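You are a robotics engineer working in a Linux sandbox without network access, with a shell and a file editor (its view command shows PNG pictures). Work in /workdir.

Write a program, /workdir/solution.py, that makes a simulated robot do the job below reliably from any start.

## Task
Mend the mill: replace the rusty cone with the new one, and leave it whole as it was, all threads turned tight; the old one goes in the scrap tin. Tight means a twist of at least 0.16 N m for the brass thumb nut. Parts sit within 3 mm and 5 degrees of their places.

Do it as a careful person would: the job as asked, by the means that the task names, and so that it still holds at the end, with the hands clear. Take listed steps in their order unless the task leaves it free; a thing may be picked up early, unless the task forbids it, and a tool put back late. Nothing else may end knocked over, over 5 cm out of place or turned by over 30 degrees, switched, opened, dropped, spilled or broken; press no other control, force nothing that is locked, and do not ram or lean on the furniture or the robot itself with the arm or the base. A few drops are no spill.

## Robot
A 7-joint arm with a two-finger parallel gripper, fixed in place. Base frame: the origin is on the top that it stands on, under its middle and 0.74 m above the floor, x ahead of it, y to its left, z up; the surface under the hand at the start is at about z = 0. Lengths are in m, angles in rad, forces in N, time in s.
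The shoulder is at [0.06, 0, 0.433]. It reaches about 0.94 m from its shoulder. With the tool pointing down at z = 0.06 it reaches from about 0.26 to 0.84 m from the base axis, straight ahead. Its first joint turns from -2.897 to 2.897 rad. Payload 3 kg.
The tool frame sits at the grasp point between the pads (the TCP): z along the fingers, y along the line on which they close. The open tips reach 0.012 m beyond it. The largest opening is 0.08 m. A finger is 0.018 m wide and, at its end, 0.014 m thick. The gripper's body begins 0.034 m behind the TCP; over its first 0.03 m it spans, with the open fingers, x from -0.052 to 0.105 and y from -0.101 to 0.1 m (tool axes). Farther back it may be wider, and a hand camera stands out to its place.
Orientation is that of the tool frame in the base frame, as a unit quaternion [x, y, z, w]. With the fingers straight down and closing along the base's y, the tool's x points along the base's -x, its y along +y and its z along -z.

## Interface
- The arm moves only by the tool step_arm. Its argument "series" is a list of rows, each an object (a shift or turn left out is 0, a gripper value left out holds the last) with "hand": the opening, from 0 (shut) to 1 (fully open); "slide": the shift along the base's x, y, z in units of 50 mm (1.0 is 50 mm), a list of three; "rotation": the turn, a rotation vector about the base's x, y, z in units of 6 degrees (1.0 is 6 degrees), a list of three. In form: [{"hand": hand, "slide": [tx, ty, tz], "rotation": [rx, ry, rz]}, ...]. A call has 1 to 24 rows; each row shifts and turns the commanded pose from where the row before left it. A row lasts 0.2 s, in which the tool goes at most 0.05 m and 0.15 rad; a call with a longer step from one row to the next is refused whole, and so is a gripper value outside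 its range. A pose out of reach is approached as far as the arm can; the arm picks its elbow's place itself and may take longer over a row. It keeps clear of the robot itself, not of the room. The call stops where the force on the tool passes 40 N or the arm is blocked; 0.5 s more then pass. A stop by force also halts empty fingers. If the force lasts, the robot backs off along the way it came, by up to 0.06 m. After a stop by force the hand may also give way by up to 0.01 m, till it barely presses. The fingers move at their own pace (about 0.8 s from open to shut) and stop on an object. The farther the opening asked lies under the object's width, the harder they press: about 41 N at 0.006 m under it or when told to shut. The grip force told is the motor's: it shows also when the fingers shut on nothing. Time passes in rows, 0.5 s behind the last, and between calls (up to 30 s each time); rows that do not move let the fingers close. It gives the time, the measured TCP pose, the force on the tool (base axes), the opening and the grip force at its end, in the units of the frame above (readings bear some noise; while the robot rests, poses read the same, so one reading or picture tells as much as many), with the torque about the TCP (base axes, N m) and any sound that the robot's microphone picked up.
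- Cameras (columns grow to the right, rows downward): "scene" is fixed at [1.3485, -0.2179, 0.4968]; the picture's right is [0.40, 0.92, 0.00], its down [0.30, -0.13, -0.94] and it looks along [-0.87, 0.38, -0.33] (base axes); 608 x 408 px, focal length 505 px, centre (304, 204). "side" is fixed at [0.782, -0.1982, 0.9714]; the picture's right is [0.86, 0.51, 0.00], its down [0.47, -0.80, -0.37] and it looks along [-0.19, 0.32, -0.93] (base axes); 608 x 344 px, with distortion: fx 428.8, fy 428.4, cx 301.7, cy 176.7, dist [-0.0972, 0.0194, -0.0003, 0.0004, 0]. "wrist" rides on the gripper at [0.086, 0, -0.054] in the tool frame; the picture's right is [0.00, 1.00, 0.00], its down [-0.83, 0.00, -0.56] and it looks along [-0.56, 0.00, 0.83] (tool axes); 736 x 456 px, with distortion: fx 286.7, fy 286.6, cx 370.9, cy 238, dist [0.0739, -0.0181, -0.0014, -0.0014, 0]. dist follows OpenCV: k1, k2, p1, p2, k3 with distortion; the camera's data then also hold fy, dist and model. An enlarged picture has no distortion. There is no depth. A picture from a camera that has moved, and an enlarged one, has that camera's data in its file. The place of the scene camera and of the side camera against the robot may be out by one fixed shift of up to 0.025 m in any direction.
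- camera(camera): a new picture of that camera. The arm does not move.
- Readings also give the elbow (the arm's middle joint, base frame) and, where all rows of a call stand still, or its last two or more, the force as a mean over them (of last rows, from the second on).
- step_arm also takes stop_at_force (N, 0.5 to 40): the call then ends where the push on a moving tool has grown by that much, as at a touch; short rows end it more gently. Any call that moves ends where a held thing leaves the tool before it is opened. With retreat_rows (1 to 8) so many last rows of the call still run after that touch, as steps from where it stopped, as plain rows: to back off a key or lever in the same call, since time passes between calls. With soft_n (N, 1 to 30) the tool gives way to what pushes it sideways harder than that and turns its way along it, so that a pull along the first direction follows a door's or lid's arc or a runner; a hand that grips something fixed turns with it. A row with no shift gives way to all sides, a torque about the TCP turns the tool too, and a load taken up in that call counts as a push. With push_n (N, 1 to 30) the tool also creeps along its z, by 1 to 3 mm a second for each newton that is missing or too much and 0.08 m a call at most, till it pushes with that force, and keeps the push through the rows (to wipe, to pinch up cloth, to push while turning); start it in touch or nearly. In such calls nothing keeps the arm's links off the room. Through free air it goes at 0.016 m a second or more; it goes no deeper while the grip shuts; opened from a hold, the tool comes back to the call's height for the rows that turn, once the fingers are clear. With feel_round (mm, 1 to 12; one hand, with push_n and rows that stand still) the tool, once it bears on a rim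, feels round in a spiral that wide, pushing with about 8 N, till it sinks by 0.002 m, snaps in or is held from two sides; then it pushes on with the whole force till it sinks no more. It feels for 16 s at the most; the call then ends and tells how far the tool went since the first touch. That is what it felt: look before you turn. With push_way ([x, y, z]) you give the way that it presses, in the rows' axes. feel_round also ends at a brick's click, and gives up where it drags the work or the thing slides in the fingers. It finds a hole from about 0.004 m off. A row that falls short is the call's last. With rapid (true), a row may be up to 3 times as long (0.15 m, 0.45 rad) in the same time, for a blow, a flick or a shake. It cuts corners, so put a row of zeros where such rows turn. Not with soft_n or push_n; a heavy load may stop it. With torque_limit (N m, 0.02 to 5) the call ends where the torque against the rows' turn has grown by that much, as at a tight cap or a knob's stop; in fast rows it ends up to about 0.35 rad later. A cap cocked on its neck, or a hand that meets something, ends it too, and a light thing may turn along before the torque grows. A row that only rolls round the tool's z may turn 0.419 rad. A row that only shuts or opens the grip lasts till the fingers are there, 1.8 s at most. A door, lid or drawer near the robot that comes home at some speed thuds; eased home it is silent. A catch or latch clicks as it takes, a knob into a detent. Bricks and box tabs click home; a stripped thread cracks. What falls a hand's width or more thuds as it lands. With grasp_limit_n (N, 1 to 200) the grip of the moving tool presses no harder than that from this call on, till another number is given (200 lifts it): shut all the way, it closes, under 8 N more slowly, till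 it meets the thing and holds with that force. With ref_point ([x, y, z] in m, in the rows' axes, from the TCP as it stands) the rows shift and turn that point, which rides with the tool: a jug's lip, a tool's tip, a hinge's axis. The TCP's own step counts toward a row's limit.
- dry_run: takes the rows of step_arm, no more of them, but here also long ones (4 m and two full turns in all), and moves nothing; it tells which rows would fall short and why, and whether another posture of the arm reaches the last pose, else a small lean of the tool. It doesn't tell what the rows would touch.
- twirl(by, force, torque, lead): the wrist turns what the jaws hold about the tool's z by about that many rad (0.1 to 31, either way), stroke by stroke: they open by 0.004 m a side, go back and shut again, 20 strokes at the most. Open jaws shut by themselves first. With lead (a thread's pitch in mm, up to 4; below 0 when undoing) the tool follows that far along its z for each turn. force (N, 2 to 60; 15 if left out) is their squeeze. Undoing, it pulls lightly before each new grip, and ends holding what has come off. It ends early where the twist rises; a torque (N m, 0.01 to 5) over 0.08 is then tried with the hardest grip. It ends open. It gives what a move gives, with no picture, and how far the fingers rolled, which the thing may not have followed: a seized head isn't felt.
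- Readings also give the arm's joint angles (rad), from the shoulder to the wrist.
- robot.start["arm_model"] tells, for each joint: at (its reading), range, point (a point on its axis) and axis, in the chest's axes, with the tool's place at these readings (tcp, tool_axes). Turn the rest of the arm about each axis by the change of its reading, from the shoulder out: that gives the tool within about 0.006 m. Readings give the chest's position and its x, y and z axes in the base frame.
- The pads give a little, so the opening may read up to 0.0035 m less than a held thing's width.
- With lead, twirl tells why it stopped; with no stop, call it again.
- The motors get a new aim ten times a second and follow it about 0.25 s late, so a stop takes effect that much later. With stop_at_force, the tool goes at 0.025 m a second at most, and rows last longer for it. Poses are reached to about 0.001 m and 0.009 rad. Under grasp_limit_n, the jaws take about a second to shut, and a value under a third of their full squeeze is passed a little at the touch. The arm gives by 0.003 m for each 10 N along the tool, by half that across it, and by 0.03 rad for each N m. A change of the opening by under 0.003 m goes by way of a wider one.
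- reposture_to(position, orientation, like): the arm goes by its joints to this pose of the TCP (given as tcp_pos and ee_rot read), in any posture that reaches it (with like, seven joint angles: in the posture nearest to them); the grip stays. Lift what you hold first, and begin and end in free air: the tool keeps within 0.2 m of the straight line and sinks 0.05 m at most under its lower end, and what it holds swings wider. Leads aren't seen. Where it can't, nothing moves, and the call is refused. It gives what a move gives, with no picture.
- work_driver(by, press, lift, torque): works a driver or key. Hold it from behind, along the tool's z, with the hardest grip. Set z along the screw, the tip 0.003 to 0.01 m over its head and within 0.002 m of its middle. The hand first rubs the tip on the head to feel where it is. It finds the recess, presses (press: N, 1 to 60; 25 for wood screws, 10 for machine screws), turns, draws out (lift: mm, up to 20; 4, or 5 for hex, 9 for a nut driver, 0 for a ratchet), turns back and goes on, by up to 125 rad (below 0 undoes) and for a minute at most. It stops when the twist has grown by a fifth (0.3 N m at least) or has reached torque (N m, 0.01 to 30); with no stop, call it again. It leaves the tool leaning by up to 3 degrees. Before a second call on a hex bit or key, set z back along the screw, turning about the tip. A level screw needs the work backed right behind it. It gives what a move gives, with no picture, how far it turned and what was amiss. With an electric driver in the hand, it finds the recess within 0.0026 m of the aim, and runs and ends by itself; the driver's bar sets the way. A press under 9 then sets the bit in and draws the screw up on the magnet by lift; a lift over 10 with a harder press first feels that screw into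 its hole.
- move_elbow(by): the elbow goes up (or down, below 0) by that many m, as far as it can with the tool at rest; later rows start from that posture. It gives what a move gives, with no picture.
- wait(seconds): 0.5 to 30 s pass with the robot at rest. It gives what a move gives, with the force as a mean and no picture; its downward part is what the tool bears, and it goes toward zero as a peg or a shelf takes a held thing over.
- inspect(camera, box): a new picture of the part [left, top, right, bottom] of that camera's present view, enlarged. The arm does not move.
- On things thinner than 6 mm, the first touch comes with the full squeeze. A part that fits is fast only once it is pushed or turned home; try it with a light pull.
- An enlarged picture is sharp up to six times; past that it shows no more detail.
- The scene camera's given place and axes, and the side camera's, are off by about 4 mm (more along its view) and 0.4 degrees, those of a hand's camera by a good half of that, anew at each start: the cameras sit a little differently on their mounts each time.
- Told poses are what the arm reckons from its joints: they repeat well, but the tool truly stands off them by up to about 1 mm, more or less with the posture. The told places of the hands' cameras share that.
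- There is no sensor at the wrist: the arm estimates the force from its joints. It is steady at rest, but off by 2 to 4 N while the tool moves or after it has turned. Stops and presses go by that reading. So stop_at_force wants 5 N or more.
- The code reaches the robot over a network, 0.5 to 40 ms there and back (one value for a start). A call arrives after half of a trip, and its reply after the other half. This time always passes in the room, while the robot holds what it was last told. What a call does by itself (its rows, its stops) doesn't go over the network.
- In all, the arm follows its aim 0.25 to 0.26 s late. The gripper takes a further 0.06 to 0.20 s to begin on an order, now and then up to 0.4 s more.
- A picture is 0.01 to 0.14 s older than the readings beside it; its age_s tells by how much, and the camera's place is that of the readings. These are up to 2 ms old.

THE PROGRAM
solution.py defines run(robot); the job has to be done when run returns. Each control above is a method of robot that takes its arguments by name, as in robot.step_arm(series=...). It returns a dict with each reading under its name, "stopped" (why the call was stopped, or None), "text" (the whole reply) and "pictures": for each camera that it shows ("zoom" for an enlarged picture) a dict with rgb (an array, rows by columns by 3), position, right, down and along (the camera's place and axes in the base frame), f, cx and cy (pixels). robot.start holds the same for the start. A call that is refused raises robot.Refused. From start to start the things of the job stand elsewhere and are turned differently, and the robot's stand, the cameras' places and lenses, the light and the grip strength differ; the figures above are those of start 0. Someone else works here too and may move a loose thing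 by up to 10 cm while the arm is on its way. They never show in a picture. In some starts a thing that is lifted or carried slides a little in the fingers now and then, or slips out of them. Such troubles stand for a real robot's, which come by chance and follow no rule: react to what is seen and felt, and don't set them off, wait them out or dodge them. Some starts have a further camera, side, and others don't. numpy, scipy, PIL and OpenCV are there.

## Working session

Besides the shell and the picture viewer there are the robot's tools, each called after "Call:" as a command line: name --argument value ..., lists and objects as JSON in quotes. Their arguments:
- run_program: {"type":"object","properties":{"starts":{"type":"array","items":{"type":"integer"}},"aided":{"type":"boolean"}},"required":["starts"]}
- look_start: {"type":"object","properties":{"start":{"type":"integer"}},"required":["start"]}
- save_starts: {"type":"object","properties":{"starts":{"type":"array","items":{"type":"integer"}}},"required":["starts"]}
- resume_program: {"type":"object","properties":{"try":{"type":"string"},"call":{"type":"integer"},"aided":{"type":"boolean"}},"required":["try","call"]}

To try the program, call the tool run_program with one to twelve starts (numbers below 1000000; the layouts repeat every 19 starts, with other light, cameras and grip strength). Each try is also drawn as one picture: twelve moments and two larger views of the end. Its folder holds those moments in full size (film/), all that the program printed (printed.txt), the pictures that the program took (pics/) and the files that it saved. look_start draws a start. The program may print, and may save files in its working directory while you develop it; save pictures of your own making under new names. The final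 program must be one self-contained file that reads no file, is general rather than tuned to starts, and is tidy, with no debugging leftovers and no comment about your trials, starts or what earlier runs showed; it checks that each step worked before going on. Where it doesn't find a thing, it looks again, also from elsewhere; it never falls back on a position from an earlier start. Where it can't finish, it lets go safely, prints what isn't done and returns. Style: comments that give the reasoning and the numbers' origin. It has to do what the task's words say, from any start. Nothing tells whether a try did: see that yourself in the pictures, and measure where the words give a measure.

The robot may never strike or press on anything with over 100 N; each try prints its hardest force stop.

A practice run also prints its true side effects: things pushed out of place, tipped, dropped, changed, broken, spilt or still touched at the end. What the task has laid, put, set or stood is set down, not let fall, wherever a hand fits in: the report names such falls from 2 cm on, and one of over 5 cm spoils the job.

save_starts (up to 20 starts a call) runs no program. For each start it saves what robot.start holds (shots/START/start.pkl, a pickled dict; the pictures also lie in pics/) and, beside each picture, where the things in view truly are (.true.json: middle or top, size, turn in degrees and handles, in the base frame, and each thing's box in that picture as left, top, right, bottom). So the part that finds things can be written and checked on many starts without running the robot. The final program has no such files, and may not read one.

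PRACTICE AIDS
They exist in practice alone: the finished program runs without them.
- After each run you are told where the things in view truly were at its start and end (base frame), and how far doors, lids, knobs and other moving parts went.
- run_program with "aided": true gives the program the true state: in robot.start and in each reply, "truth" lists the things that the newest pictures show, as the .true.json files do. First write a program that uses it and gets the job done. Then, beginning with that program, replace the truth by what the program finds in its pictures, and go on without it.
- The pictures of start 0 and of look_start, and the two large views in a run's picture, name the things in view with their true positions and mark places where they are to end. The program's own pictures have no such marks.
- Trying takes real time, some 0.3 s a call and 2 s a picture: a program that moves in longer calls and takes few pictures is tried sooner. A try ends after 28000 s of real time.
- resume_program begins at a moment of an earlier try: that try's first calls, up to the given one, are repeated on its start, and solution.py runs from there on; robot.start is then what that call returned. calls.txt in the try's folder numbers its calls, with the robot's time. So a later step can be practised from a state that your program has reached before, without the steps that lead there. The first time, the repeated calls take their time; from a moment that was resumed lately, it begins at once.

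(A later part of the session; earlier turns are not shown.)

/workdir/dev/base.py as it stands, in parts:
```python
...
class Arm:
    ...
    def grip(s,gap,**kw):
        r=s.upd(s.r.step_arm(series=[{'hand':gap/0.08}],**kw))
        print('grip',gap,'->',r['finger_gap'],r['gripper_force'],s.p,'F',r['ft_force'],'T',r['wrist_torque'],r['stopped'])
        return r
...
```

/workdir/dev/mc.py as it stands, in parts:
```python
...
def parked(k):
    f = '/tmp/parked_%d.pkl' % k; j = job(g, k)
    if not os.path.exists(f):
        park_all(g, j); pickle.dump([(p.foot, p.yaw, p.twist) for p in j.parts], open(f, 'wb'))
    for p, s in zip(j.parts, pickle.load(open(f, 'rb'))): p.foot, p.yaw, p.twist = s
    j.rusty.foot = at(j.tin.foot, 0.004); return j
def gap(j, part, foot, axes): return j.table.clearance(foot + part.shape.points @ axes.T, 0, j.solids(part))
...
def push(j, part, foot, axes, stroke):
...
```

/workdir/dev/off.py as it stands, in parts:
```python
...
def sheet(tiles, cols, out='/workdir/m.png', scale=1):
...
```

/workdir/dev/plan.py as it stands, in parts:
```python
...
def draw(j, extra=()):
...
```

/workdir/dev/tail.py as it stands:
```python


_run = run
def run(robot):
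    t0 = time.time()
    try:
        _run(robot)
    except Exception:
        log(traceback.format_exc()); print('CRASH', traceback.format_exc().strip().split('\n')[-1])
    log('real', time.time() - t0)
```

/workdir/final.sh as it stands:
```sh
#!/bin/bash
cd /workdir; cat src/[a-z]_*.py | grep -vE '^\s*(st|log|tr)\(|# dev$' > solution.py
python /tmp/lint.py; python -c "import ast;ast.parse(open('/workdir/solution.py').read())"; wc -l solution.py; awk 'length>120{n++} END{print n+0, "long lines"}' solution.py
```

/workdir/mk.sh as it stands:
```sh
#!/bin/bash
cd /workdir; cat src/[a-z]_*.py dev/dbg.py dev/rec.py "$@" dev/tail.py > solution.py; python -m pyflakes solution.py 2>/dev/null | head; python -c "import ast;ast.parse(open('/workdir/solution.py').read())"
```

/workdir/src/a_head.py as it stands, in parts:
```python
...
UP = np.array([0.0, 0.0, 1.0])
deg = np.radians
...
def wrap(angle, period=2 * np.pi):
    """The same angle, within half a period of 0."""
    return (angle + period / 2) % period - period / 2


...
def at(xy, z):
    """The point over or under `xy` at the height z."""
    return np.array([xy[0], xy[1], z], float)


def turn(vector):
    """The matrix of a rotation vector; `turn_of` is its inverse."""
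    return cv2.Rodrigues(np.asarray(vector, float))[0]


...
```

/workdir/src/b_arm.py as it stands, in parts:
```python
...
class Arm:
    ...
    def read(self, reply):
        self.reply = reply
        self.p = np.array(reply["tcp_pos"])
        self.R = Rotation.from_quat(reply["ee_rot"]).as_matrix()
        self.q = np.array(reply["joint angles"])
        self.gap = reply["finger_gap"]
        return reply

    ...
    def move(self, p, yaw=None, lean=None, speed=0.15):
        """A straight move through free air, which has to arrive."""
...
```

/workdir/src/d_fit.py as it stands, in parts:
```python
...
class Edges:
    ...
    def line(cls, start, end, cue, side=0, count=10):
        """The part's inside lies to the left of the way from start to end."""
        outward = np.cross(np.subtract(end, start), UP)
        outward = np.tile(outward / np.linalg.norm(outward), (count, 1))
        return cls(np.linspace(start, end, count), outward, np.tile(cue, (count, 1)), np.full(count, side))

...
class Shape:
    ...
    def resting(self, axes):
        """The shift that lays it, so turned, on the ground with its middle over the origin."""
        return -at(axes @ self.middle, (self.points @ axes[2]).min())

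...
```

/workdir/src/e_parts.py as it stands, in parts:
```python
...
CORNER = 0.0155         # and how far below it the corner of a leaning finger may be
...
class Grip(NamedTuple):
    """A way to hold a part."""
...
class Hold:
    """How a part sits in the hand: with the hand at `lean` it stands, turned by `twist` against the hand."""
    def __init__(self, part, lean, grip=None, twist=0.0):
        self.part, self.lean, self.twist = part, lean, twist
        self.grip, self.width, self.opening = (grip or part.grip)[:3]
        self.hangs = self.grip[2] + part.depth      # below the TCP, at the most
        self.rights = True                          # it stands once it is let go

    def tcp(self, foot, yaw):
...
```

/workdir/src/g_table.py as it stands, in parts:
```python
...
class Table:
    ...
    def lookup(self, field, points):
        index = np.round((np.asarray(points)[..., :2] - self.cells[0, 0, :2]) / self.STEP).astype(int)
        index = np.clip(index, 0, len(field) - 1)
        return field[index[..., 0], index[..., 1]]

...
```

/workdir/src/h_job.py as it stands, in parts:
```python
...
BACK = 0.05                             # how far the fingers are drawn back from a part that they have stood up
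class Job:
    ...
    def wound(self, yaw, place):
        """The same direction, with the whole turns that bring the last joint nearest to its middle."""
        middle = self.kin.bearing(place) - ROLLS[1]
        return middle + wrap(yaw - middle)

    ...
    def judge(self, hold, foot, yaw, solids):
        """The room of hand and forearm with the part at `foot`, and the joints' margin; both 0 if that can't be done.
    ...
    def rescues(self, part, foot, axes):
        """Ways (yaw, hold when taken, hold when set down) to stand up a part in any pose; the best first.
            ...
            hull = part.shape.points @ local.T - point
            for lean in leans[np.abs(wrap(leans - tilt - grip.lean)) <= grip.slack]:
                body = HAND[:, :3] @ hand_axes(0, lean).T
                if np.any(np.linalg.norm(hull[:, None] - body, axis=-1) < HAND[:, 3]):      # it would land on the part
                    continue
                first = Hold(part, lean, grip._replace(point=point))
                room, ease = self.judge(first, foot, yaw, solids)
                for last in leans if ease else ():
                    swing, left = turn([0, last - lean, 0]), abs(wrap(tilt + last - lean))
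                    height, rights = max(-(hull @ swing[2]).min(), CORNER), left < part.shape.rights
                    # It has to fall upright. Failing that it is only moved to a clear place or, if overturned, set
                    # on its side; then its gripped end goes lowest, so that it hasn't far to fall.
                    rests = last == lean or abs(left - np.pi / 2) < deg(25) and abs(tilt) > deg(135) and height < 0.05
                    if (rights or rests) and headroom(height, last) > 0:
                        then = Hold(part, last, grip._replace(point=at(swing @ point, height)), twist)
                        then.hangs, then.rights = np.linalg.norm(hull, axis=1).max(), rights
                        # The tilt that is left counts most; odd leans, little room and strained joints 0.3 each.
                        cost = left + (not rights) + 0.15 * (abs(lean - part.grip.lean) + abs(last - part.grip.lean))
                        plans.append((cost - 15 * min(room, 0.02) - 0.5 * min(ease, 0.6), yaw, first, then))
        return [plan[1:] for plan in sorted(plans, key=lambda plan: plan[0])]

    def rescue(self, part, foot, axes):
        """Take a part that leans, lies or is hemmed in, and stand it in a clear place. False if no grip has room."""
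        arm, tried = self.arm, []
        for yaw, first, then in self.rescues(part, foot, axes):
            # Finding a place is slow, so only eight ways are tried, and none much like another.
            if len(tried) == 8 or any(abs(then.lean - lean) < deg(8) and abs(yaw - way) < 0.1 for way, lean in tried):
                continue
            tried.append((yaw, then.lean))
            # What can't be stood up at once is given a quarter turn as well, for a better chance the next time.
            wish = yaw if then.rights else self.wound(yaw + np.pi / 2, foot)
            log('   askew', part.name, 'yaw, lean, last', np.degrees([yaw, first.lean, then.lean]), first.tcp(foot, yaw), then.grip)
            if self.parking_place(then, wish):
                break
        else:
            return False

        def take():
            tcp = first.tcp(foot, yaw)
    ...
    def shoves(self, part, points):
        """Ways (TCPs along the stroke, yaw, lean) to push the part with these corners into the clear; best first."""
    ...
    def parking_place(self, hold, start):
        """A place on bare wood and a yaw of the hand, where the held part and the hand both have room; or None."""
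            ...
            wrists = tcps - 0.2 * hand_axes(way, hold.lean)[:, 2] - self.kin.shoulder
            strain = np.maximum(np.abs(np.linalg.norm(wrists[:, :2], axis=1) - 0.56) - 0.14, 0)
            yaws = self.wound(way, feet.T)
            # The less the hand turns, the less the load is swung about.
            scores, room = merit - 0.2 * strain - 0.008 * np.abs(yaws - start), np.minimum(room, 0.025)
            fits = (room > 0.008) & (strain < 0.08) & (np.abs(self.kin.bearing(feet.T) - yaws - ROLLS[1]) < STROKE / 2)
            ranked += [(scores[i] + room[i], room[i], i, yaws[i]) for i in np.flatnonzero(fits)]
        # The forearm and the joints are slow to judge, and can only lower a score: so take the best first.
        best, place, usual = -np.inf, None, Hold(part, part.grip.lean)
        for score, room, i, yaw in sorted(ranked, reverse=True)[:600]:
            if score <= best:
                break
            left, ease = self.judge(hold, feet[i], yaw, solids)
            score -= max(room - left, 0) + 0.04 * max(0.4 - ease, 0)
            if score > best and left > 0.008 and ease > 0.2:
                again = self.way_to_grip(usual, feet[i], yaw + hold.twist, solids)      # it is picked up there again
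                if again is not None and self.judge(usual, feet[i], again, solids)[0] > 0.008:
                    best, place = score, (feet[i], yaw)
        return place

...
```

```bash
cd /workdir && grep -v "best yaw" runs/086_start8002/log.txt | cut -c1-260 | head -60; sed -n 1,60p dev/mc.py
```

```text
  check hopper moved [0. 0.] err [-66.  64.] yaw err 0.0 share 0.07
pick hopper  -> False t 252.6 real 5
   locate HOPPER_SHAPE 0.15 [(0.55, 170), (0.5, 170), (0.27, 31)] in 11.0 s
   locate HOPPER_SHAPE 0.03 [(0.57, 173), (0.56, 173), (0.46, 173)] in 7.1 s
   close look hopper [0.4847 0.4264 0.    ] [0.57, 0.56, 0.46]
   pose hopper [0.4844 0.4268 0.0524] tilt 173
   TRUE brass hopper [0.486, 0.426, 0.029] 110.0 173 [-0.001, 0.059]
   TRUE hopper lid [0.524, 0.377, 0.012] 39.0 0 [0.0, 0.023]
   askew hopper yaw, lean, last [148.8931 -37.5     62.5   ] [0.4846 0.4266 0.0494] [-0.0029  0.      0.0339]
parking_place   -> (array([0.3337, 0.5688, 0.    ]), np.float64(-0.019318404637086894)) t 289.8 real 58
parking_place   -> (array([0.3337, 0.5688, 0.    ]), np.float64(-0.019318404637086894)) t 323.4 real 81
   # brass hopper HELD [0.0146 0.0007 0.0146] yaw -39 tilt 172 t 329.7
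   # brass hopper SLID [0.0144 0.0009 0.0149] by [-0.0002  0.0002  0.0003] yaw -50 tilt 135 t 331.8 tcp [0.4841 0.4261 0.38  ] gap 0.0576
   # brass hopper SLID [ 0.0155 -0.0001  0.0158] by [ 0.001  -0.0009  0.0008] yaw -111 tilt 72 t 342.2 tcp [0.3301 0.5687 0.3795] gap 0.0575
   # brass hopper free [0.311 0.569 0.037] yaw -118 tilt 66 t 354.8
set_down    -> True t 354.8 real 141
Traceback (most recent call last):
  File "solution.py", line 1983, in run
    _run(robot)
    ~~~~^^^^^^^
  File "solution.py", line 1951, in run
    note(robot.start); _run0(_R(robot))
                       ~~~~~^^^^^^^^^^^
  File "solution.py", line 1976, in _run0
    j.carry(j.hopper, j.park); print("parked"); j.stand_clear()
    ~~~~~~~^^^^^^^^^^^^^^^^^^
  File "solution.py", line 1604, in carry
    self.find(part, lambda: self.pick(part, part.grip.lean if lean is None else lean), lost)
    ~~~~~~~~~^^^^^^^^^^^^^^^^^^^^^^^^^^^^^^^^^^^^^^^^^^^^^^^^^^^^^^^^^^^^^^^^^^^^^^^^^^^^^^^
  File "solution.py", line 1311, in find
    if self.rescue(part, foot, axes) or self.attempt(lambda: self.shove(part, foot, axes)):
       ~~~~~~~~~~~^^^^^^^^^^^^^^^^^^
  File "solution.py", line 1944, in g
    r = f(self, *a, **k)
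  File "solution.py", line 1471, in rescue
    arm.move(arm.aim - BACK * arm.R[:, 2], speed=0.03)      # out along the fingers: the part may lean on them
    ~~~~~~~~^^^^^^^^^^^^^^^^^^^^^^^^^^^^^^^^^^^^^^^^^^
  File "solution.py", line 229, in move
    raise Blocked("the arm cannot reach %s" % np.round(p, 3))
<run_path>.Blocked: the arm cannot reach [0.375 0.568 0.057]

real 144.47227144241333
from plan import *
import os, collections
from multiprocessing import Pool
path = sys.argv[1] if len(sys.argv) > 1 and sys.argv[1] != '-' else None
g = load(path); globals().update({k: g[k] for k in 'turn UP deg at heading Hold yaw_of'.split()})
POSES = [('new', (0, 97, 0))] * 3 + [('hopper', (0, 66, 0)), ('hopper', (0, 0, 0)), ('lid', (0, 0, 0)), ('lid', (0, 180, 0)), ('nut', (0, 0, 0)), ('nut', (0, 180, 0)), ('crank', (0, 0, 0)), ('crank', (90, 0, 0))]
def parked(k):
    f = '/tmp/parked_%d.pkl' % k; j = job(g, k)
    if not os.path.exists(f):
        park_all(g, j); pickle.dump([(p.foot, p.yaw, p.twist) for p in j.parts], open(f, 'wb'))
    for p, s in zip(j.parts, pickle.load(open(f, 'rb'))): p.foot, p.yaw, p.twist = s
    j.rusty.foot = at(j.tin.foot, 0.004); return j
def gap(j, part, foot, axes): return j.table.clearance(foot + part.shape.points @ axes.T, 0, j.solids(part))
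def sample(k, i):
    rng = np.random.default_rng(1000 * k + i); j = parked(k); name, tilt = POSES[i % len(POSES)]; part = getattr(j, name)
    home, part.foot = at(part.foot, 0), None
    while True:
        axes = turn(UP * rng.uniform(0, 6.3)) @ turn(deg(tilt)); s = rng.uniform(0.4, 1)
        foot = j.mill + s * (home - j.mill) + at(rng.normal(0, 0.04, 2), 0) + part.shape.resting(axes)
        if gap(j, part, foot, axes) < 0: continue
        way = 0.002 * heading(rng.uniform(0, 6.3))
        for _ in range(70):
            if gap(j, part, foot + way, axes) < 0: break
            foot = foot + way
        else: continue
        if j.table.lookup(j.table.inland, foot) > 0.03 and j.table.lookup(j.table.top, foot): return j, part, foot, axes, tilt
def push(j, part, foot, axes, stroke):
    way = stroke[-1] - stroke[0]; n = int(np.linalg.norm(way) / 0.002); way = way / np.linalg.norm(way)
    for tip in np.linspace(stroke[0], stroke[-1], n):
        for _ in range(3):
            pts = foot + part.shape.points @ axes.T; mid = at(pts.mean(0), 0)
            hull = cv2.convexHull(pts[:, :2].astype(np.float32))
            depth = 0.01 + cv2.pointPolygonTest(hull, tuple(map(float, tip[:2])), True)
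            if depth <= 0: break
            r2 = np.mean(np.sum((pts - mid)[:, :2] ** 2, 1)) * 0.7; d = np.cross(at(tip, 0) - mid, way)[2]
            if abs(axes[2, 2]) > 0.99 and part.shape.round: d = 0
            R = turn(UP * depth * d / (r2 + d * d)); foot, axes = mid + R @ (foot - mid) + way * depth * r2 / (r2 + d * d), R @ axes
        for _ in range(4):
            if gap(j, part, foot, axes) >= -0.0005: break
            foot = max((foot + 0.001 * heading(a) for a in np.arange(8) * np.pi / 4), key=lambda f: gap(j, part, f, axes))
    return foot, axes
def one(ki):
    j, part, foot, axes, tilt = sample(*ki); trail = [foot + part.shape.points @ axes.T]; t0 = time.time()
    pts = trail[0]; near = min([(min(s.beside(pts).min() for s in p.placed()), p.name) for p in j.others(part)] + [(j.table.lookup(j.table.air, pts).min(), 'map')])[1]
    for n in range(7):
        if axes[2, 2] > 0.99 and j.way_to_grip(Hold(part, part.grip.lean), foot, yaw_of(axes), j.solids(part)) is not None: res = 'ok'; break
        if j.rescues(part, foot, axes): res = 'ok'; break
        S = next(j.shoves(part, trail[-1]), None)
        if S is None: res = 'dead'; break
        foot, axes = push(j, part, foot, axes, S[0]); trail.append(foot + part.shape.points @ axes.T)
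        if j.table.lookup(j.table.inland, trail[-1].mean(0)) < 0.005: res = 'fell'; break
    else: res = 'loop'
    return ki, part.name, tilt, near, res, n, time.time() - t0, draw(j, trail) if res != 'ok' else None
if __name__ == '__main__':
    with Pool(2) as P:
        P.map(parked_only := int, [0])
        out = P.map(one, [(k, i) for k in range(19) for i in range(11)], chunksize=11)
    C = collections.Counter
    print(C(o[4] for o in out), 'pushes', sorted(C(o[5] for o in out if o[4] == 'ok').items()), 'slowest %.0f s' % max(o[6] for o in out))
    print('contacts', C(o[3] for o in out))
```

View /workdir/runs/086_start8002/film.png

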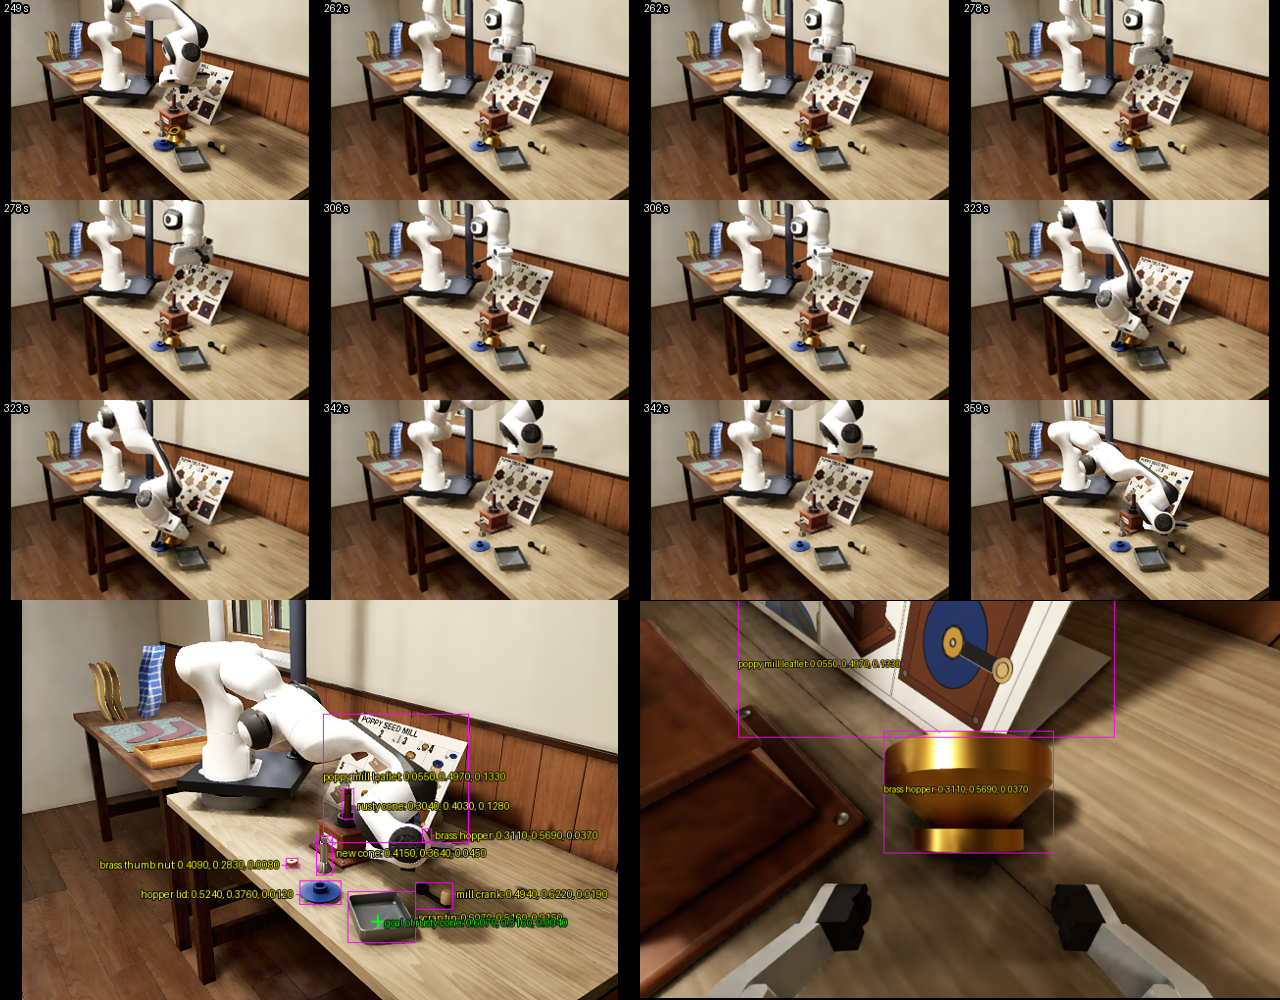

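```bash
cd /workdir && python - <<'E'
def sub(f,a,b):
    s=open(f).read(); assert s.count(a)==1,(f,a,s.count(a)); open(f,'w').write(s.replace(a,b))
sub('src/h_job.py','''        arm.move(arm.aim - BACK * arm.R[:, 2], speed=0.03)      # out along the fingers: the part may lean on them
''','''        # Out along the fingers, as far as the arm reaches: the part may lean on them.
        arm.line(arm.aim - BACK * arm.R[:, 2], speed=0.03)
''')
E
./mk.sh dev/eres8002.py; nproc
cat > dev/mc2.py <<'E'
"""How many handlings does a fallen part need till it stands?"""
from mc import *
def plan(j, part, foot, axes):
    tried = []
    for yaw, first, then in j.rescues(part, foot, axes):
        if len(tried) == 8 or any(abs(then.lean - lean) < deg(8) and abs(yaw - way) < 0.1 for way, lean in tried): continue
        tried.append((yaw, then.lean))
        wish = yaw if then.rights else j.wound(yaw + np.pi / 2, foot)
        place = j.parking_place(then, wish)
        if place: return yaw, first, then, place
KINDS = [('crank', (90, 0, 0)), ('crank', (0, -164, 0)), ('hopper', (0, 66, 0)), ('new', (0, 97, 0)), ('lid', (0, 180, 0)), ('nut', (0, 180, 0))]
def two(ki):
    k, i = ki; rng = np.random.default_rng(1000 * k + i); j = parked(k); j.kept = []; name, tilt = KINDS[i % len(KINDS)]; part = getattr(j, name)
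    home, part.foot = at(part.foot, 0), None
    while True:
        axes = turn(UP * rng.uniform(0, 6.3)) @ turn(deg(tilt)); s = rng.uniform(0.4, 1)
        foot = j.mill + s * (home - j.mill) + at(rng.normal(0, 0.06, 2), 0) + part.shape.resting(axes)
        if gap(j, part, foot, axes) > 0 and j.table.lookup(j.table.inland, foot) > 0.03 and j.table.lookup(j.table.top, foot): break
    story = ''
    for n in range(9):
        P = plan(j, part, foot, axes)
        if P is None:
            S = next(j.shoves(part, foot + part.shape.points @ axes.T), None)
            if S is None: story += '!'; break
            foot, axes = push(j, part, foot, axes, S[0]); story += 's'; continue
        yaw, first, then, (place, last) = P
        if then.rights: story += 'R'; break
        if then.lean == first.lean:
            axes = turn(UP * (last - yaw)) @ axes; foot = at(place, foot[2]); story += 'm'
        else:
            story += 't'; tilt = {'crank': (rng.choice([-90, 90]), 0, 0), 'hopper': (0, 66, 0), 'lid': (0, rng.choice([0, 180]), 0), 'nut': (0, 90, 0)}[name]
            if tilt == (0, 0, 0): story += 'R'; break
            axes = turn(UP * (last + (rng.choice([-1, 1]) * np.pi / 2 if name == 'crank' else 0))) @ turn(deg(tilt)); foot = place + part.shape.resting(axes)
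    return i % len(KINDS), story
if __name__ == '__main__':
    t0 = time.time()
    with Pool(int(os.environ.get('N', 2))) as P: out = P.map(two, [(k, i) for k in range(19) for i in range(len(KINDS))], chunksize=len(KINDS))
    for i, kind in enumerate(KINDS): print(kind, 'mean %.2f' % np.mean([len(s) for n, s in out if n == i]), ' '.join(s for n, s in out if n == i))
    print(time.time() - t0)
E
rm -f /tmp/parked_*.pkl; cd dev; (OMP_NUM_THREADS=1 OPENBLAS_NUM_THREADS=1 timeout 1500 python mc2.py > /tmp/mc2_a.txt 2>&1 &)
```

```text
2
```

Call:
resume_program --try "081_start8002" --call 148 --aided true

```text
start 8002: the program ran to its end; ended at 586 s after 146 calls; force stops 0; side effects: none; picture: runs/087_start8002/film.png
truly, at the start (base frame, m): new cone middle [0.415, 0.364, 0.045], turned -175.0 degrees; brass hopper middle [0.304, 0.403, 0.117], turned 45.0 degrees; hopper lid middle [0.304, 0.403, 0.146], turned 45.0 degrees; mill crank middle [0.329, 0.428, 0.176], turned 45.0 degrees; brass thumb nut middle [0.304, 0.403, 0.182], turned 45.0 degrees; scrap top [0.607, 0.516, 0.004], turned 21.0 degrees; poppy mill leaflet middle [0.055, 0.497, 0.133], turned 47.0 degrees
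truly, at the end (base frame, m): new cone middle [0.415, 0.364, 0.045], turned -175.0 degrees; brass hopper middle [0.393, 0.522, 0.024], turned 150.0 degrees; hopper lid middle [0.525, 0.376, 0.012], turned 38.0 degrees; mill crank middle [0.494, 0.622, 0.019], turned 45.0 degrees; brass thumb nut middle [0.409, 0.283, 0.008], turned -44.0 degrees; rusty cone middle [0.304, 0.403, 0.128], turned 45.0 degrees; scrap top [0.607, 0.516, 0.004], turned 21.0 degrees; scrap tin middle [0.607, 0.516, 0.015], turned 21.0 degrees; poppy mill leaflet middle [0.055, 0.497, 0.133], turned 47.0 degrees
[0.4217 0.4516 0.2534] 0.016
looking for the hopper
the hopper slipped out of the fingers
looking for the hopper
looking for the hopper
parked
```

```bash
cd /workdir && grep -v "best yaw" runs/087_start8002/log.txt | cut -c1-200 | head -70; cat /tmp/mc2_a.txt
```

```text
  check hopper moved [0. 0.] err [-66.  64.] yaw err 0.0 share 0.07
pick hopper  -> False t 252.6 real 4
   locate HOPPER_SHAPE 0.15 [(0.56, 170), (0.52, 170), (0.38, 57)] in 11.3 s
   locate HOPPER_SHAPE 0.03 [(0.69, 173), (0.68, 174), (0.67, 174)] in 7.6 s
   close look hopper [0.4844 0.4265 0.    ] [0.69, 0.68, 0.67]
   pose hopper [0.4844 0.4273 0.0529] tilt 173
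   TRUE brass hopper [0.486, 0.426, 0.029] 110.0 173 [-0.001, 0.059]
   TRUE hopper lid [0.524, 0.377, 0.012] 39.0 0 [0.0, 0.023]
   askew hopper yaw, lean, last [149.4572 -37.5     62.5   ] [0.4847 0.4271 0.0499] [-0.0029  0.      0.0343]
parking_place   -> (array([0.3337, 0.5688, 0.    ]), np.float64(-0.00947304849655084)) t 290.0 real 57
parking_place   -> (array([0.3337, 0.5688, 0.    ]), np.float64(-0.00947304849655084)) t 323.0 real 83
   STOP stopped in row 12: the held thing left the tool; the commanded pose is now the measured one | tcp [0.4857 0.4282 0.2018] t 327.2 gap 0.0 in park g set_down travel move line send
   # brass hopper HELD [0.1077 0.0042 0.1351] yaw -30 tilt 173 t 327.2
DROP       [0.4857 0.4282 0.2018] yaw 149.4 F [-0.2, -1.0, 3.2] gap 0.0 q [ 0.5  0.6  0.1  1.8  0.6  1.1 -2.4] t 327.2 stopped in row 12: the held thing left the tool; the command
   # brass hopper free [0.487 0.424 0.029] yaw 119 tilt 173 t 328.7
   locate HOPPER_SHAPE 0.15 [(0.63, 173), (0.5, 162), (0.37, 41)] in 12.2 s
   locate HOPPER_SHAPE 0.03 [(0.62, 173), (0.61, 173), (0.61, 173)] in 7.9 s
   close look hopper [0.4855 0.4239 0.    ] [0.62, 0.61, 0.61]
   pose hopper [0.4839 0.4259 0.0528] tilt 173
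   TRUE brass hopper [0.487, 0.424, 0.029] 119.0 173 [-0.001, 0.059]
   TRUE hopper lid [0.525, 0.376, 0.012] 38.0 0 [0.0, 0.023]
   askew hopper yaw, lean, last [133.0565 -42.5     60.    ] [0.4841 0.4256 0.0498] [-0.0028  0.      0.0316]
parking_place   -> (array([0.4087, 0.4938, 0.    ]), np.float64(-0.2957194805175609)) t 367.9 real 144
parking_place   -> (array([0.4087, 0.4938, 0.    ]), np.float64(-0.2957194805175609)) t 396.8 real 165
   # brass hopper HELD [0.0163 0.0001 0.0128] yaw -14 tilt 173 t 402.7
   # brass hopper SLID [0.0158 0.0002 0.0126] by [-0.0004  0.0002 -0.0001] yaw -21 tilt 130 t 405.0 tcp [0.4845 0.4258 0.3797] gap 0.0576
   # brass hopper SLID [ 0.0159 -0.0002  0.0132] by [ 0.0001 -0.0005  0.0005] yaw -144 tilt 71 t 415.4 tcp [0.4066 0.4945 0.3799] gap 0.0575
   # brass hopper SLID [ 0.0169 -0.0002  0.0122] by [ 0.001  -0.     -0.0009] yaw -149 tilt 67 t 425.2 tcp [0.4063 0.4946 0.0285] gap 0.0575
   # brass hopper free [0.387 0.5   0.037] yaw -167 tilt 66 t 429.5
set_down    -> True t 429.5 real 224
rescue hopper   -> True t 431.8 real 226
  check hopper moved [0. 0.] err [22.5 -6.4] yaw err 0.0 share 0.14
pick hopper  -> False t 442.5 real 233
   locate HOPPER_SHAPE 0.15 [(0.68, 66), (0.35, 42), (0.31, 13)] in 10.3 s
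   locate HOPPER_SHAPE 0.03 [(0.62, 67), (0.6, 67), (0.29, 46)] in 8.5 s
   close look hopper [0.3896 0.4998 0.    ] [0.62, 0.6, 0.29]
   pose hopper [0.407  0.4943 0.0276] tilt 67
   TRUE brass hopper [0.387, 0.5, 0.037] -167.0 66 [-0.02, 0.093]
   TRUE hopper lid [0.525, 0.376, 0.012] 38.0 0 [0.0, 0.023]
   askew hopper yaw, lean, last [162.4889  15.     -47.5   ] [0.3775 0.5482 0.0448] [ 0.0052 -0.0425  0.0494]
parking_place   -> (array([0.3937, 0.5238, 0.    ]), np.float64(2.312367938559565)) t 478.4 real 281
touched    [0.3684 0.5504 0.0498] yaw 162.2 F [-0.6, -1.1, 3.2] gap 0.0224 q [ 1.2  0.9 -0.1  1.8 -0.4  0.4 -1.4] t 507.9 stopped in row 3: the force on the tool changed by as much a
   # brass hopper MOVED [0.387 0.501 0.037] by [0.    0.001 0.   ] yaw -165 tilt 61 t 510.0 tcp [0.3779 0.5481 0.052 ] gap 0.0029
parking_place   -> (array([0.3937, 0.5238, 0.    ]), np.float64(2.312367938559565)) t 510.0 real 302
   # brass hopper HELD [0.0187 0.0424 0.0199] yaw 33 tilt 61 t 515.8
   # brass hopper SLID [0.0183 0.0417 0.0205] by [-0.0004 -0.0007  0.0006] yaw 24 tilt 46 t 517.1 tcp [0.3782 0.5482 0.3806] gap 0.0029
   # brass hopper SLID [0.0187 0.0416 0.0202] by [ 0.0004 -0.     -0.0004] yaw 18 tilt 2 t 521.5 tcp [0.4221 0.5564 0.3796] gap 0.0027
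   # brass hopper free [0.389 0.531 0.024] yaw 149 tilt 0 t 533.6
set_down    -> True t 533.6 real 334
rescue hopper   -> True t 535.9 real 335
  check hopper moved [-5.3  7.4] err [-0.4  0.7] yaw err 0.0 share 0.84
  check hopper moved [-0.2  0. ] err [-0.5  0.7] yaw err 0.0 share 0.83
pick hopper  -> True t 564.2 real 360
parking_place   -> (array([0.3937, 0.5238, 0.    ]), np.float64(0.15605986058371002)) t 564.2 real 361
   # brass hopper HELD [-0.0154  0.0414  0.0193] yaw 141 tilt 0 t 568.5
   # brass hopper free [0.393 0.522 0.024] yaw 150 tilt 0 t 580.6
set_down    -> True t 580.6 real 383
real 386.80104994773865
```

```bash
for i in $(seq 50); do pgrep -f mc2.py >/dev/null || break; sleep 10; done; cat /tmp/mc2_a.txt
```

```text
('crank', (90, 0, 0)) mean 1.37 R sR R sR R sR R R R R R R R R R mR sR R smR
('crank', (0, -164, 0)) mean 3.05 tR stR tR tR stR tR ssmtmR tR stR tR stR tmmmmmmmm stR tR tR tR tR stR ssstR
('hopper', (0, 66, 0)) mean 1.16 R R R R R R R R R R R R R sR R R ssR R R
('new', (0, 97, 0)) mean 1.95 ssR R smR sR R R mR sR ssR R sR R R sR sR mR ssmR sR mR
('lid', (0, 180, 0)) mean 1.58 R R tR R R tR R R R R R sssssssss R R R tR R R R
('nut', (0, 180, 0)) mean 2.74 tmR tR tR tmmmR tR tR tR tR tR mtR tR tmmmmmmmm tR tR tR tmR tmR tR tR
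650.9079031944275
```

```bash
cd /workdir/dev && cat > t3.py <<'E'
import sys; sys.argv=sys.argv[:1]
import mc2; from mc2 import *
def plan(j, part, foot, axes):
    tried = []; R=j.rescues(part, foot, axes); print('  at', np.round(foot,3), 'plans', len(R), 'righting', sum(p[2].rights for p in R))
    for yaw, first, then in R:
        if len(tried) == 8 or any(abs(then.lean - lean) < deg(8) and abs(yaw - way) < 0.1 for way, lean in tried): continue
        tried.append((yaw, then.lean))
        wish = yaw if then.rights else j.wound(yaw + np.pi / 2, foot)
        place = j.parking_place(then, wish)
        print('    ', np.round(np.degrees([yaw, first.lean, then.lean])), then.rights, place and (np.round(place[0],3), round(np.degrees(place[1]))))
        if place:
            mc2.J=j; return yaw, first, then, place
mc2.plan=plan
tiles=[]
for ki in ((11,5),(3,5)):
    print(two(ki)); tiles.append(draw(mc2.J))
sheet(tiles,2,scale=3)
E
timeout 500 python t3.py
```

```text
  at [0.534 0.028 0.016] plans 42 righting 0
     [-62.  48. -32.] False (array([ 0.57, -0.03,  0.  ]), 88)
  at [ 0.57  -0.037  0.015] plans 34 righting 0
     [88.  0.  0.] False (array([ 0.525, -0.03 ,  0.   ]), 148)
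  at [ 0.525 -0.03   0.015] plans 17 righting 0
     [148.  -7.  -7.] False (array([ 0.555, -0.03 ,  0.   ]), 58)
  at [ 0.555 -0.03   0.015] plans 28 righting 0
     [58. -7. -7.] False (array([ 0.525, -0.03 ,  0.   ]), 148)
  at [ 0.525 -0.03   0.015] plans 17 righting 0
     [148.  -7.  -7.] False (array([ 0.555, -0.03 ,  0.   ]), 58)
  at [ 0.555 -0.03   0.015] plans 28 righting 0
     [58. -7. -7.] False (array([ 0.525, -0.03 ,  0.   ]), 148)
  at [ 0.525 -0.03   0.015] plans 17 righting 0
     [148.  -7.  -7.] False (array([ 0.555, -0.03 ,  0.   ]), 58)
  at [ 0.555 -0.03   0.015] plans 28 righting 0
     [58. -7. -7.] False (array([ 0.525, -0.03 ,  0.   ]), 148)
  at [ 0.525 -0.03   0.015] plans 17 righting 0
     [148.  -7.  -7.] False (array([ 0.555, -0.03 ,  0.   ]), 58)
(5, 'tmmmmmmmm')
  at [0.478 0.285 0.016] plans 577 righting 0
     [-55.  48. -32.] False (array([0.364, 0.283, 0.   ]), 125)
  at [0.368 0.278 0.015] plans 28 righting 0
     [125. -22. -22.] False (array([0.379, 0.283, 0.   ]), 125)
  at [0.379 0.283 0.015] plans 29 righting 0
     [125. -20. -20.] False (array([0.499, 0.358, 0.   ]), 185)
  at [0.499 0.358 0.015] plans 27 righting 0
     [185. -18. -18.] False (array([0.514, 0.358, 0.   ]), 35)
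  at [0.514 0.358 0.015] plans 159 righting 102
     [215. -15.  50.] True (array([0.364, 0.253, 0.   ]), -25)
(5, 'tmmmR')
```

View /workdir/m.png

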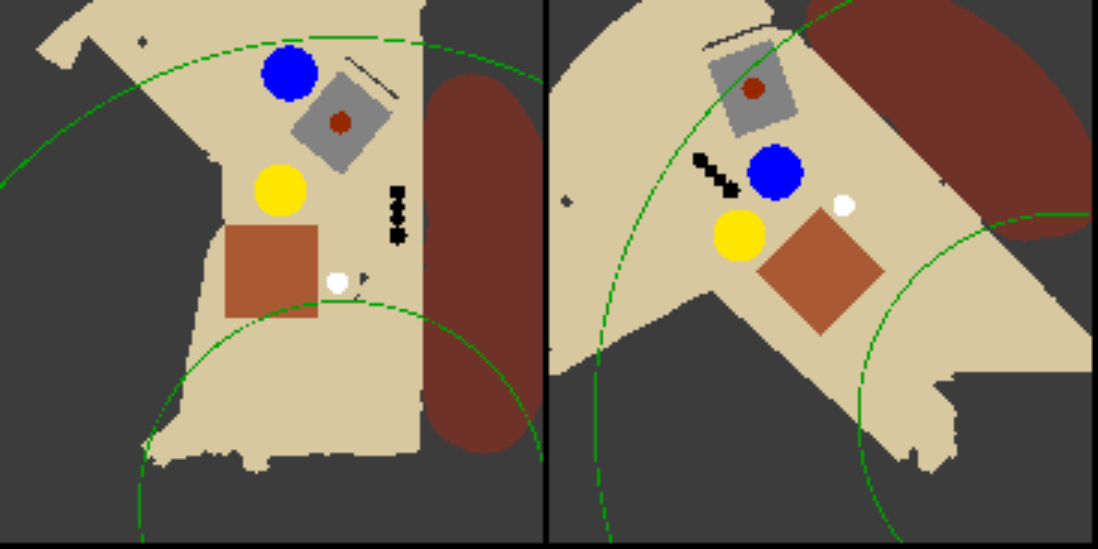

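```bash
cd /workdir && grep -n "rights" src/*.py && python - <<'E'
def sub(f,a,b):
    s=open(f).read(); assert s.count(a)==1,(f,a,s.count(a)); open(f,'w').write(s.replace(a,b))
sub('src/e_parts.py','''        self.rights = True                          # it stands once it is let go
''','''        self.tilt = 0.0                             # which it keeps once it is let go; 0 if it then stands
''')
sub('src/h_job.py','''                    swing, left = turn([0, last - lean, 0]), abs(wrap(tilt + last - lean))
                    height, rights = max(-(hull @ swing[2]).min(), CORNER), left < part.shape.rights
''','''                    swing, after = turn([0, last - lean, 0]), wrap(tilt + last - lean)
                    height, left = max(-(hull @ swing[2]).min(), CORNER), abs(after)
                    rights = left < part.shape.rights
''')
sub('src/h_job.py','''then.hangs, then.rights = np.linalg.norm(hull, axis=1).max(), rights''','''then.hangs, then.tilt = np.linalg.norm(hull, axis=1).max(), 0.0 if rights else after''')
sub('src/h_job.py','''wish = yaw if then.rights else self.wound(yaw + np.pi / 2, foot)''','''wish = self.wound(yaw + np.pi / 2, foot) if then.tilt else yaw''')
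sub('src/h_job.py','''        best, place, usual = -np.inf, None, Hold(part, part.grip.lean)
''','''        best, place, usual, holds = -np.inf, None, Hold(part, part.grip.lean), [hold]
        if hold.tilt:       # it will be stood up from there, with the hand leaning its way
            holds.append(Hold(part, np.sign(hold.tilt) * deg(30), Grip(hold.grip, hold.width, hold.opening)))
''')
sub('src/h_job.py','''            left, ease = self.judge(hold, feet[i], yaw, solids)
''','''            left, ease = np.min([self.judge(each, feet[i], yaw, solids) for each in holds], 0)
''')
E
sed -i 's/wish = yaw if then.rights else j.wound(yaw + np.pi \/ 2, foot)/wish = j.wound(yaw + np.pi \/ 2, foot) if then.tilt else yaw/; s/if then.rights: story/if not then.tilt: story/; s/for i in range(len(KINDS))\], chunksize=len(KINDS))/for i in (1, 3, 5)], chunksize=3)/; s/for i, kind in enumerate(KINDS): print/for i, kind in list(enumerate(KINDS))[1::2]: print/' dev/mc2.py; cd dev; OMP_NUM_THREADS=1 OPENBLAS_NUM_THREADS=1 timeout 570 python mc2.py
```

```text
src/d_fit.py:58:    tilts: the ways in which it comes to rest, in degrees.  rights: from up to this tilt it falls upright.
src/d_fit.py:62:    def __init__(self, tilts, rights, bodies, top=(), underside=()):
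src/d_fit.py:63:        self.tilts, self.rights, self.bodies = tilts, deg(rights), bodies
src/e_parts.py:162:        self.rights = True                          # it stands once it is let go
src/h_job.py:385:                    height, rights = max(-(hull @ swing[2]).min(), CORNER), left < part.shape.rights
src/h_job.py:389:                    if (rights or rests) and headroom(height, last) > 0:
src/h_job.py:391:                        then.hangs, then.rights = np.linalg.norm(hull, axis=1).max(), rights
src/h_job.py:393:                        cost = left + (not rights) + 0.15 * (abs(lean - part.grip.lean) + abs(last - part.grip.lean))
src/h_job.py:406:            wish = yaw if then.rights else self.wound(yaw + np.pi / 2, foot)
('crank', (0, -164, 0)) mean 2.68 tR stR tR tmR stR tR ssmtR tR stR tR stR tR stR tR tR tR tR stR ssstR
('new', (0, 97, 0)) mean 1.95 ssR R smR sR R R mR sR ssR R sR R R sR sR mR ssmR sR mR
('nut', (0, 180, 0)) mean 2.05 tR tR tR tR tR tR tR tR tR mtR tR tR tR tR tR tR tR tR tR
183.2041573524475
```

```bash
cd /workdir && cp -r src bak/src12 && ./final.sh && cp solution.py bak/final5.py && ./mk.sh
```

```text
unused top ['run']
unused methods []
unread attrs set()
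unused local posed {'eye'}
UNDEFINED top angle
UNDEFINED top x
UNDEFINED top y
UNDEFINED top z
1847 solution.py
0 long lines
```

Call:
run_program --starts '[8001,8002,8006]' --aided true

```text
start 8001: the program ran to its end; ended at 691 s after 390 calls; force stops 0; side effects: none; picture: runs/088_start8001/film.png
truly, at the start (base frame, m): new cone middle [0.648, 0.04, 0.045], turned 80.0 degrees; brass hopper middle [0.5, 0.12, 0.117], turned 0.0 degrees; hopper lid middle [0.5, 0.12, 0.146], turned 0.0 degrees; mill crank middle [0.535, 0.12, 0.176], turned 0.0 degrees; brass thumb nut middle [0.5, 0.12, 0.182], turned 0.0 degrees; scrap top [0.711, 0.179, 0.004], turned 83.0 degrees
truly, at the end (base frame, m): new cone middle [0.5, 0.12, 0.128], turned 90.0 degrees; brass hopper middle [0.5, 0.12, 0.117], turned 0.0 degrees; hopper lid middle [0.5, 0.12, 0.146], turned 0.0 degrees; mill crank middle [0.535, 0.12, 0.176], turned 0.0 degrees; brass thumb nut middle [0.5, 0.12, 0.182], turned -179.0 degrees; rusty cone middle [0.709, 0.178, 0.049], turned -179.0 degrees; scrap top [0.711, 0.179, 0.004], turned 83.0 degrees; scrap tin middle [0.711, 0.179, 0.015], turned 83.0 degrees; poppy mill leaflet middle [0.496, 0.46, 0.133], turned 0.0 degrees
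The mill is mended, its nut is tight, and the rusty cone is in the tin.

start 8002: the program ran to its end; ended at 1399 s after 740 calls; force stops 0; side effects: none; picture: runs/088_start8002/film.png
truly, at the start (base frame, m): new cone middle [0.415, 0.364, 0.045], turned -175.0 degrees; brass hopper middle [0.304, 0.403, 0.117], turned 45.0 degrees; hopper lid middle [0.304, 0.403, 0.146], turned 45.0 degrees; mill crank middle [0.329, 0.428, 0.176], turned 45.0 degrees; brass thumb nut middle [0.304, 0.403, 0.182], turned 45.0 degrees; scrap top [0.607, 0.516, 0.004], turned 21.0 degrees; poppy mill leaflet middle [0.055, 0.497, 0.133], turned 47.0 degrees
truly, at the end (base frame, m): new cone middle [0.304, 0.403, 0.128], turned -136.0 degrees; brass hopper middle [0.304, 0.403, 0.117], turned 45.0 degrees; hopper lid middle [0.304, 0.403, 0.146], turned 44.0 degrees; mill crank middle [0.329, 0.428, 0.176], turned 44.0 degrees; brass thumb nut middle [0.304, 0.403, 0.182], turned -136.0 degrees; rusty cone middle [0.608, 0.504, 0.049], turned -168.0 degrees; scrap top [0.61, 0.506, 0.004], turned 27.0 degrees; poppy mill leaflet middle [0.055, 0.497, 0.133], turned 47.0 degrees
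the crank slipped out of the fingers
looking for the crank
the crank slipped out of the fingers
looking for the crank
the crank slipped out of the fingers
looking for the crank
the crank slipped out of the fingers
looking for the crank
the crank did not seat
looking for the crank
The mill is mended, its nut is tight, and the rusty cone is in the tin.

start 8006: the program ran to its end; ended at 902 s after 487 calls; force stops 0; side effects: none; picture: runs/088_start8006/film.png
truly, at the start (base frame, m): new cone middle [0.156, 0.497, 0.045], turned -72.0 degrees; brass hopper middle [0.233, 0.403, 0.117], turned 45.0 degrees; hopper lid middle [0.233, 0.403, 0.146], turned 45.0 degrees; mill crank middle [0.258, 0.428, 0.176], turned 45.0 degrees; brass thumb nut middle [0.233, 0.403, 0.182], turned 45.0 degrees; scrap top [0.367, 0.623, 0.004], turned 176.0 degrees
truly, at the end (base frame, m): new cone middle [0.234, 0.403, 0.128], turned -45.0 degrees; brass hopper middle [0.233, 0.402, 0.117], turned 46.0 degrees; hopper lid middle [0.233, 0.403, 0.146], turned 45.0 degrees; mill crank middle [0.258, 0.428, 0.176], turned 45.0 degrees; brass thumb nut middle [0.233, 0.403, 0.182], turned -135.0 degrees; rusty cone middle [0.365, 0.622, 0.049], turned -130.0 degrees; scrap top [0.367, 0.623, 0.004], turned 176.0 degrees; poppy mill leaflet middle [0.064, 0.68, 0.133], turned 48.0 degrees; scrap tin middle [0.367, 0.623, 0.015], turned 176.0 degrees
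the new cone slipped out of the fingers
looking for the new cone
the new cone slipped out of the fingers
looking for the new cone
The mill is mended, its nut is tight, and the rusty cone is in the tin.
```

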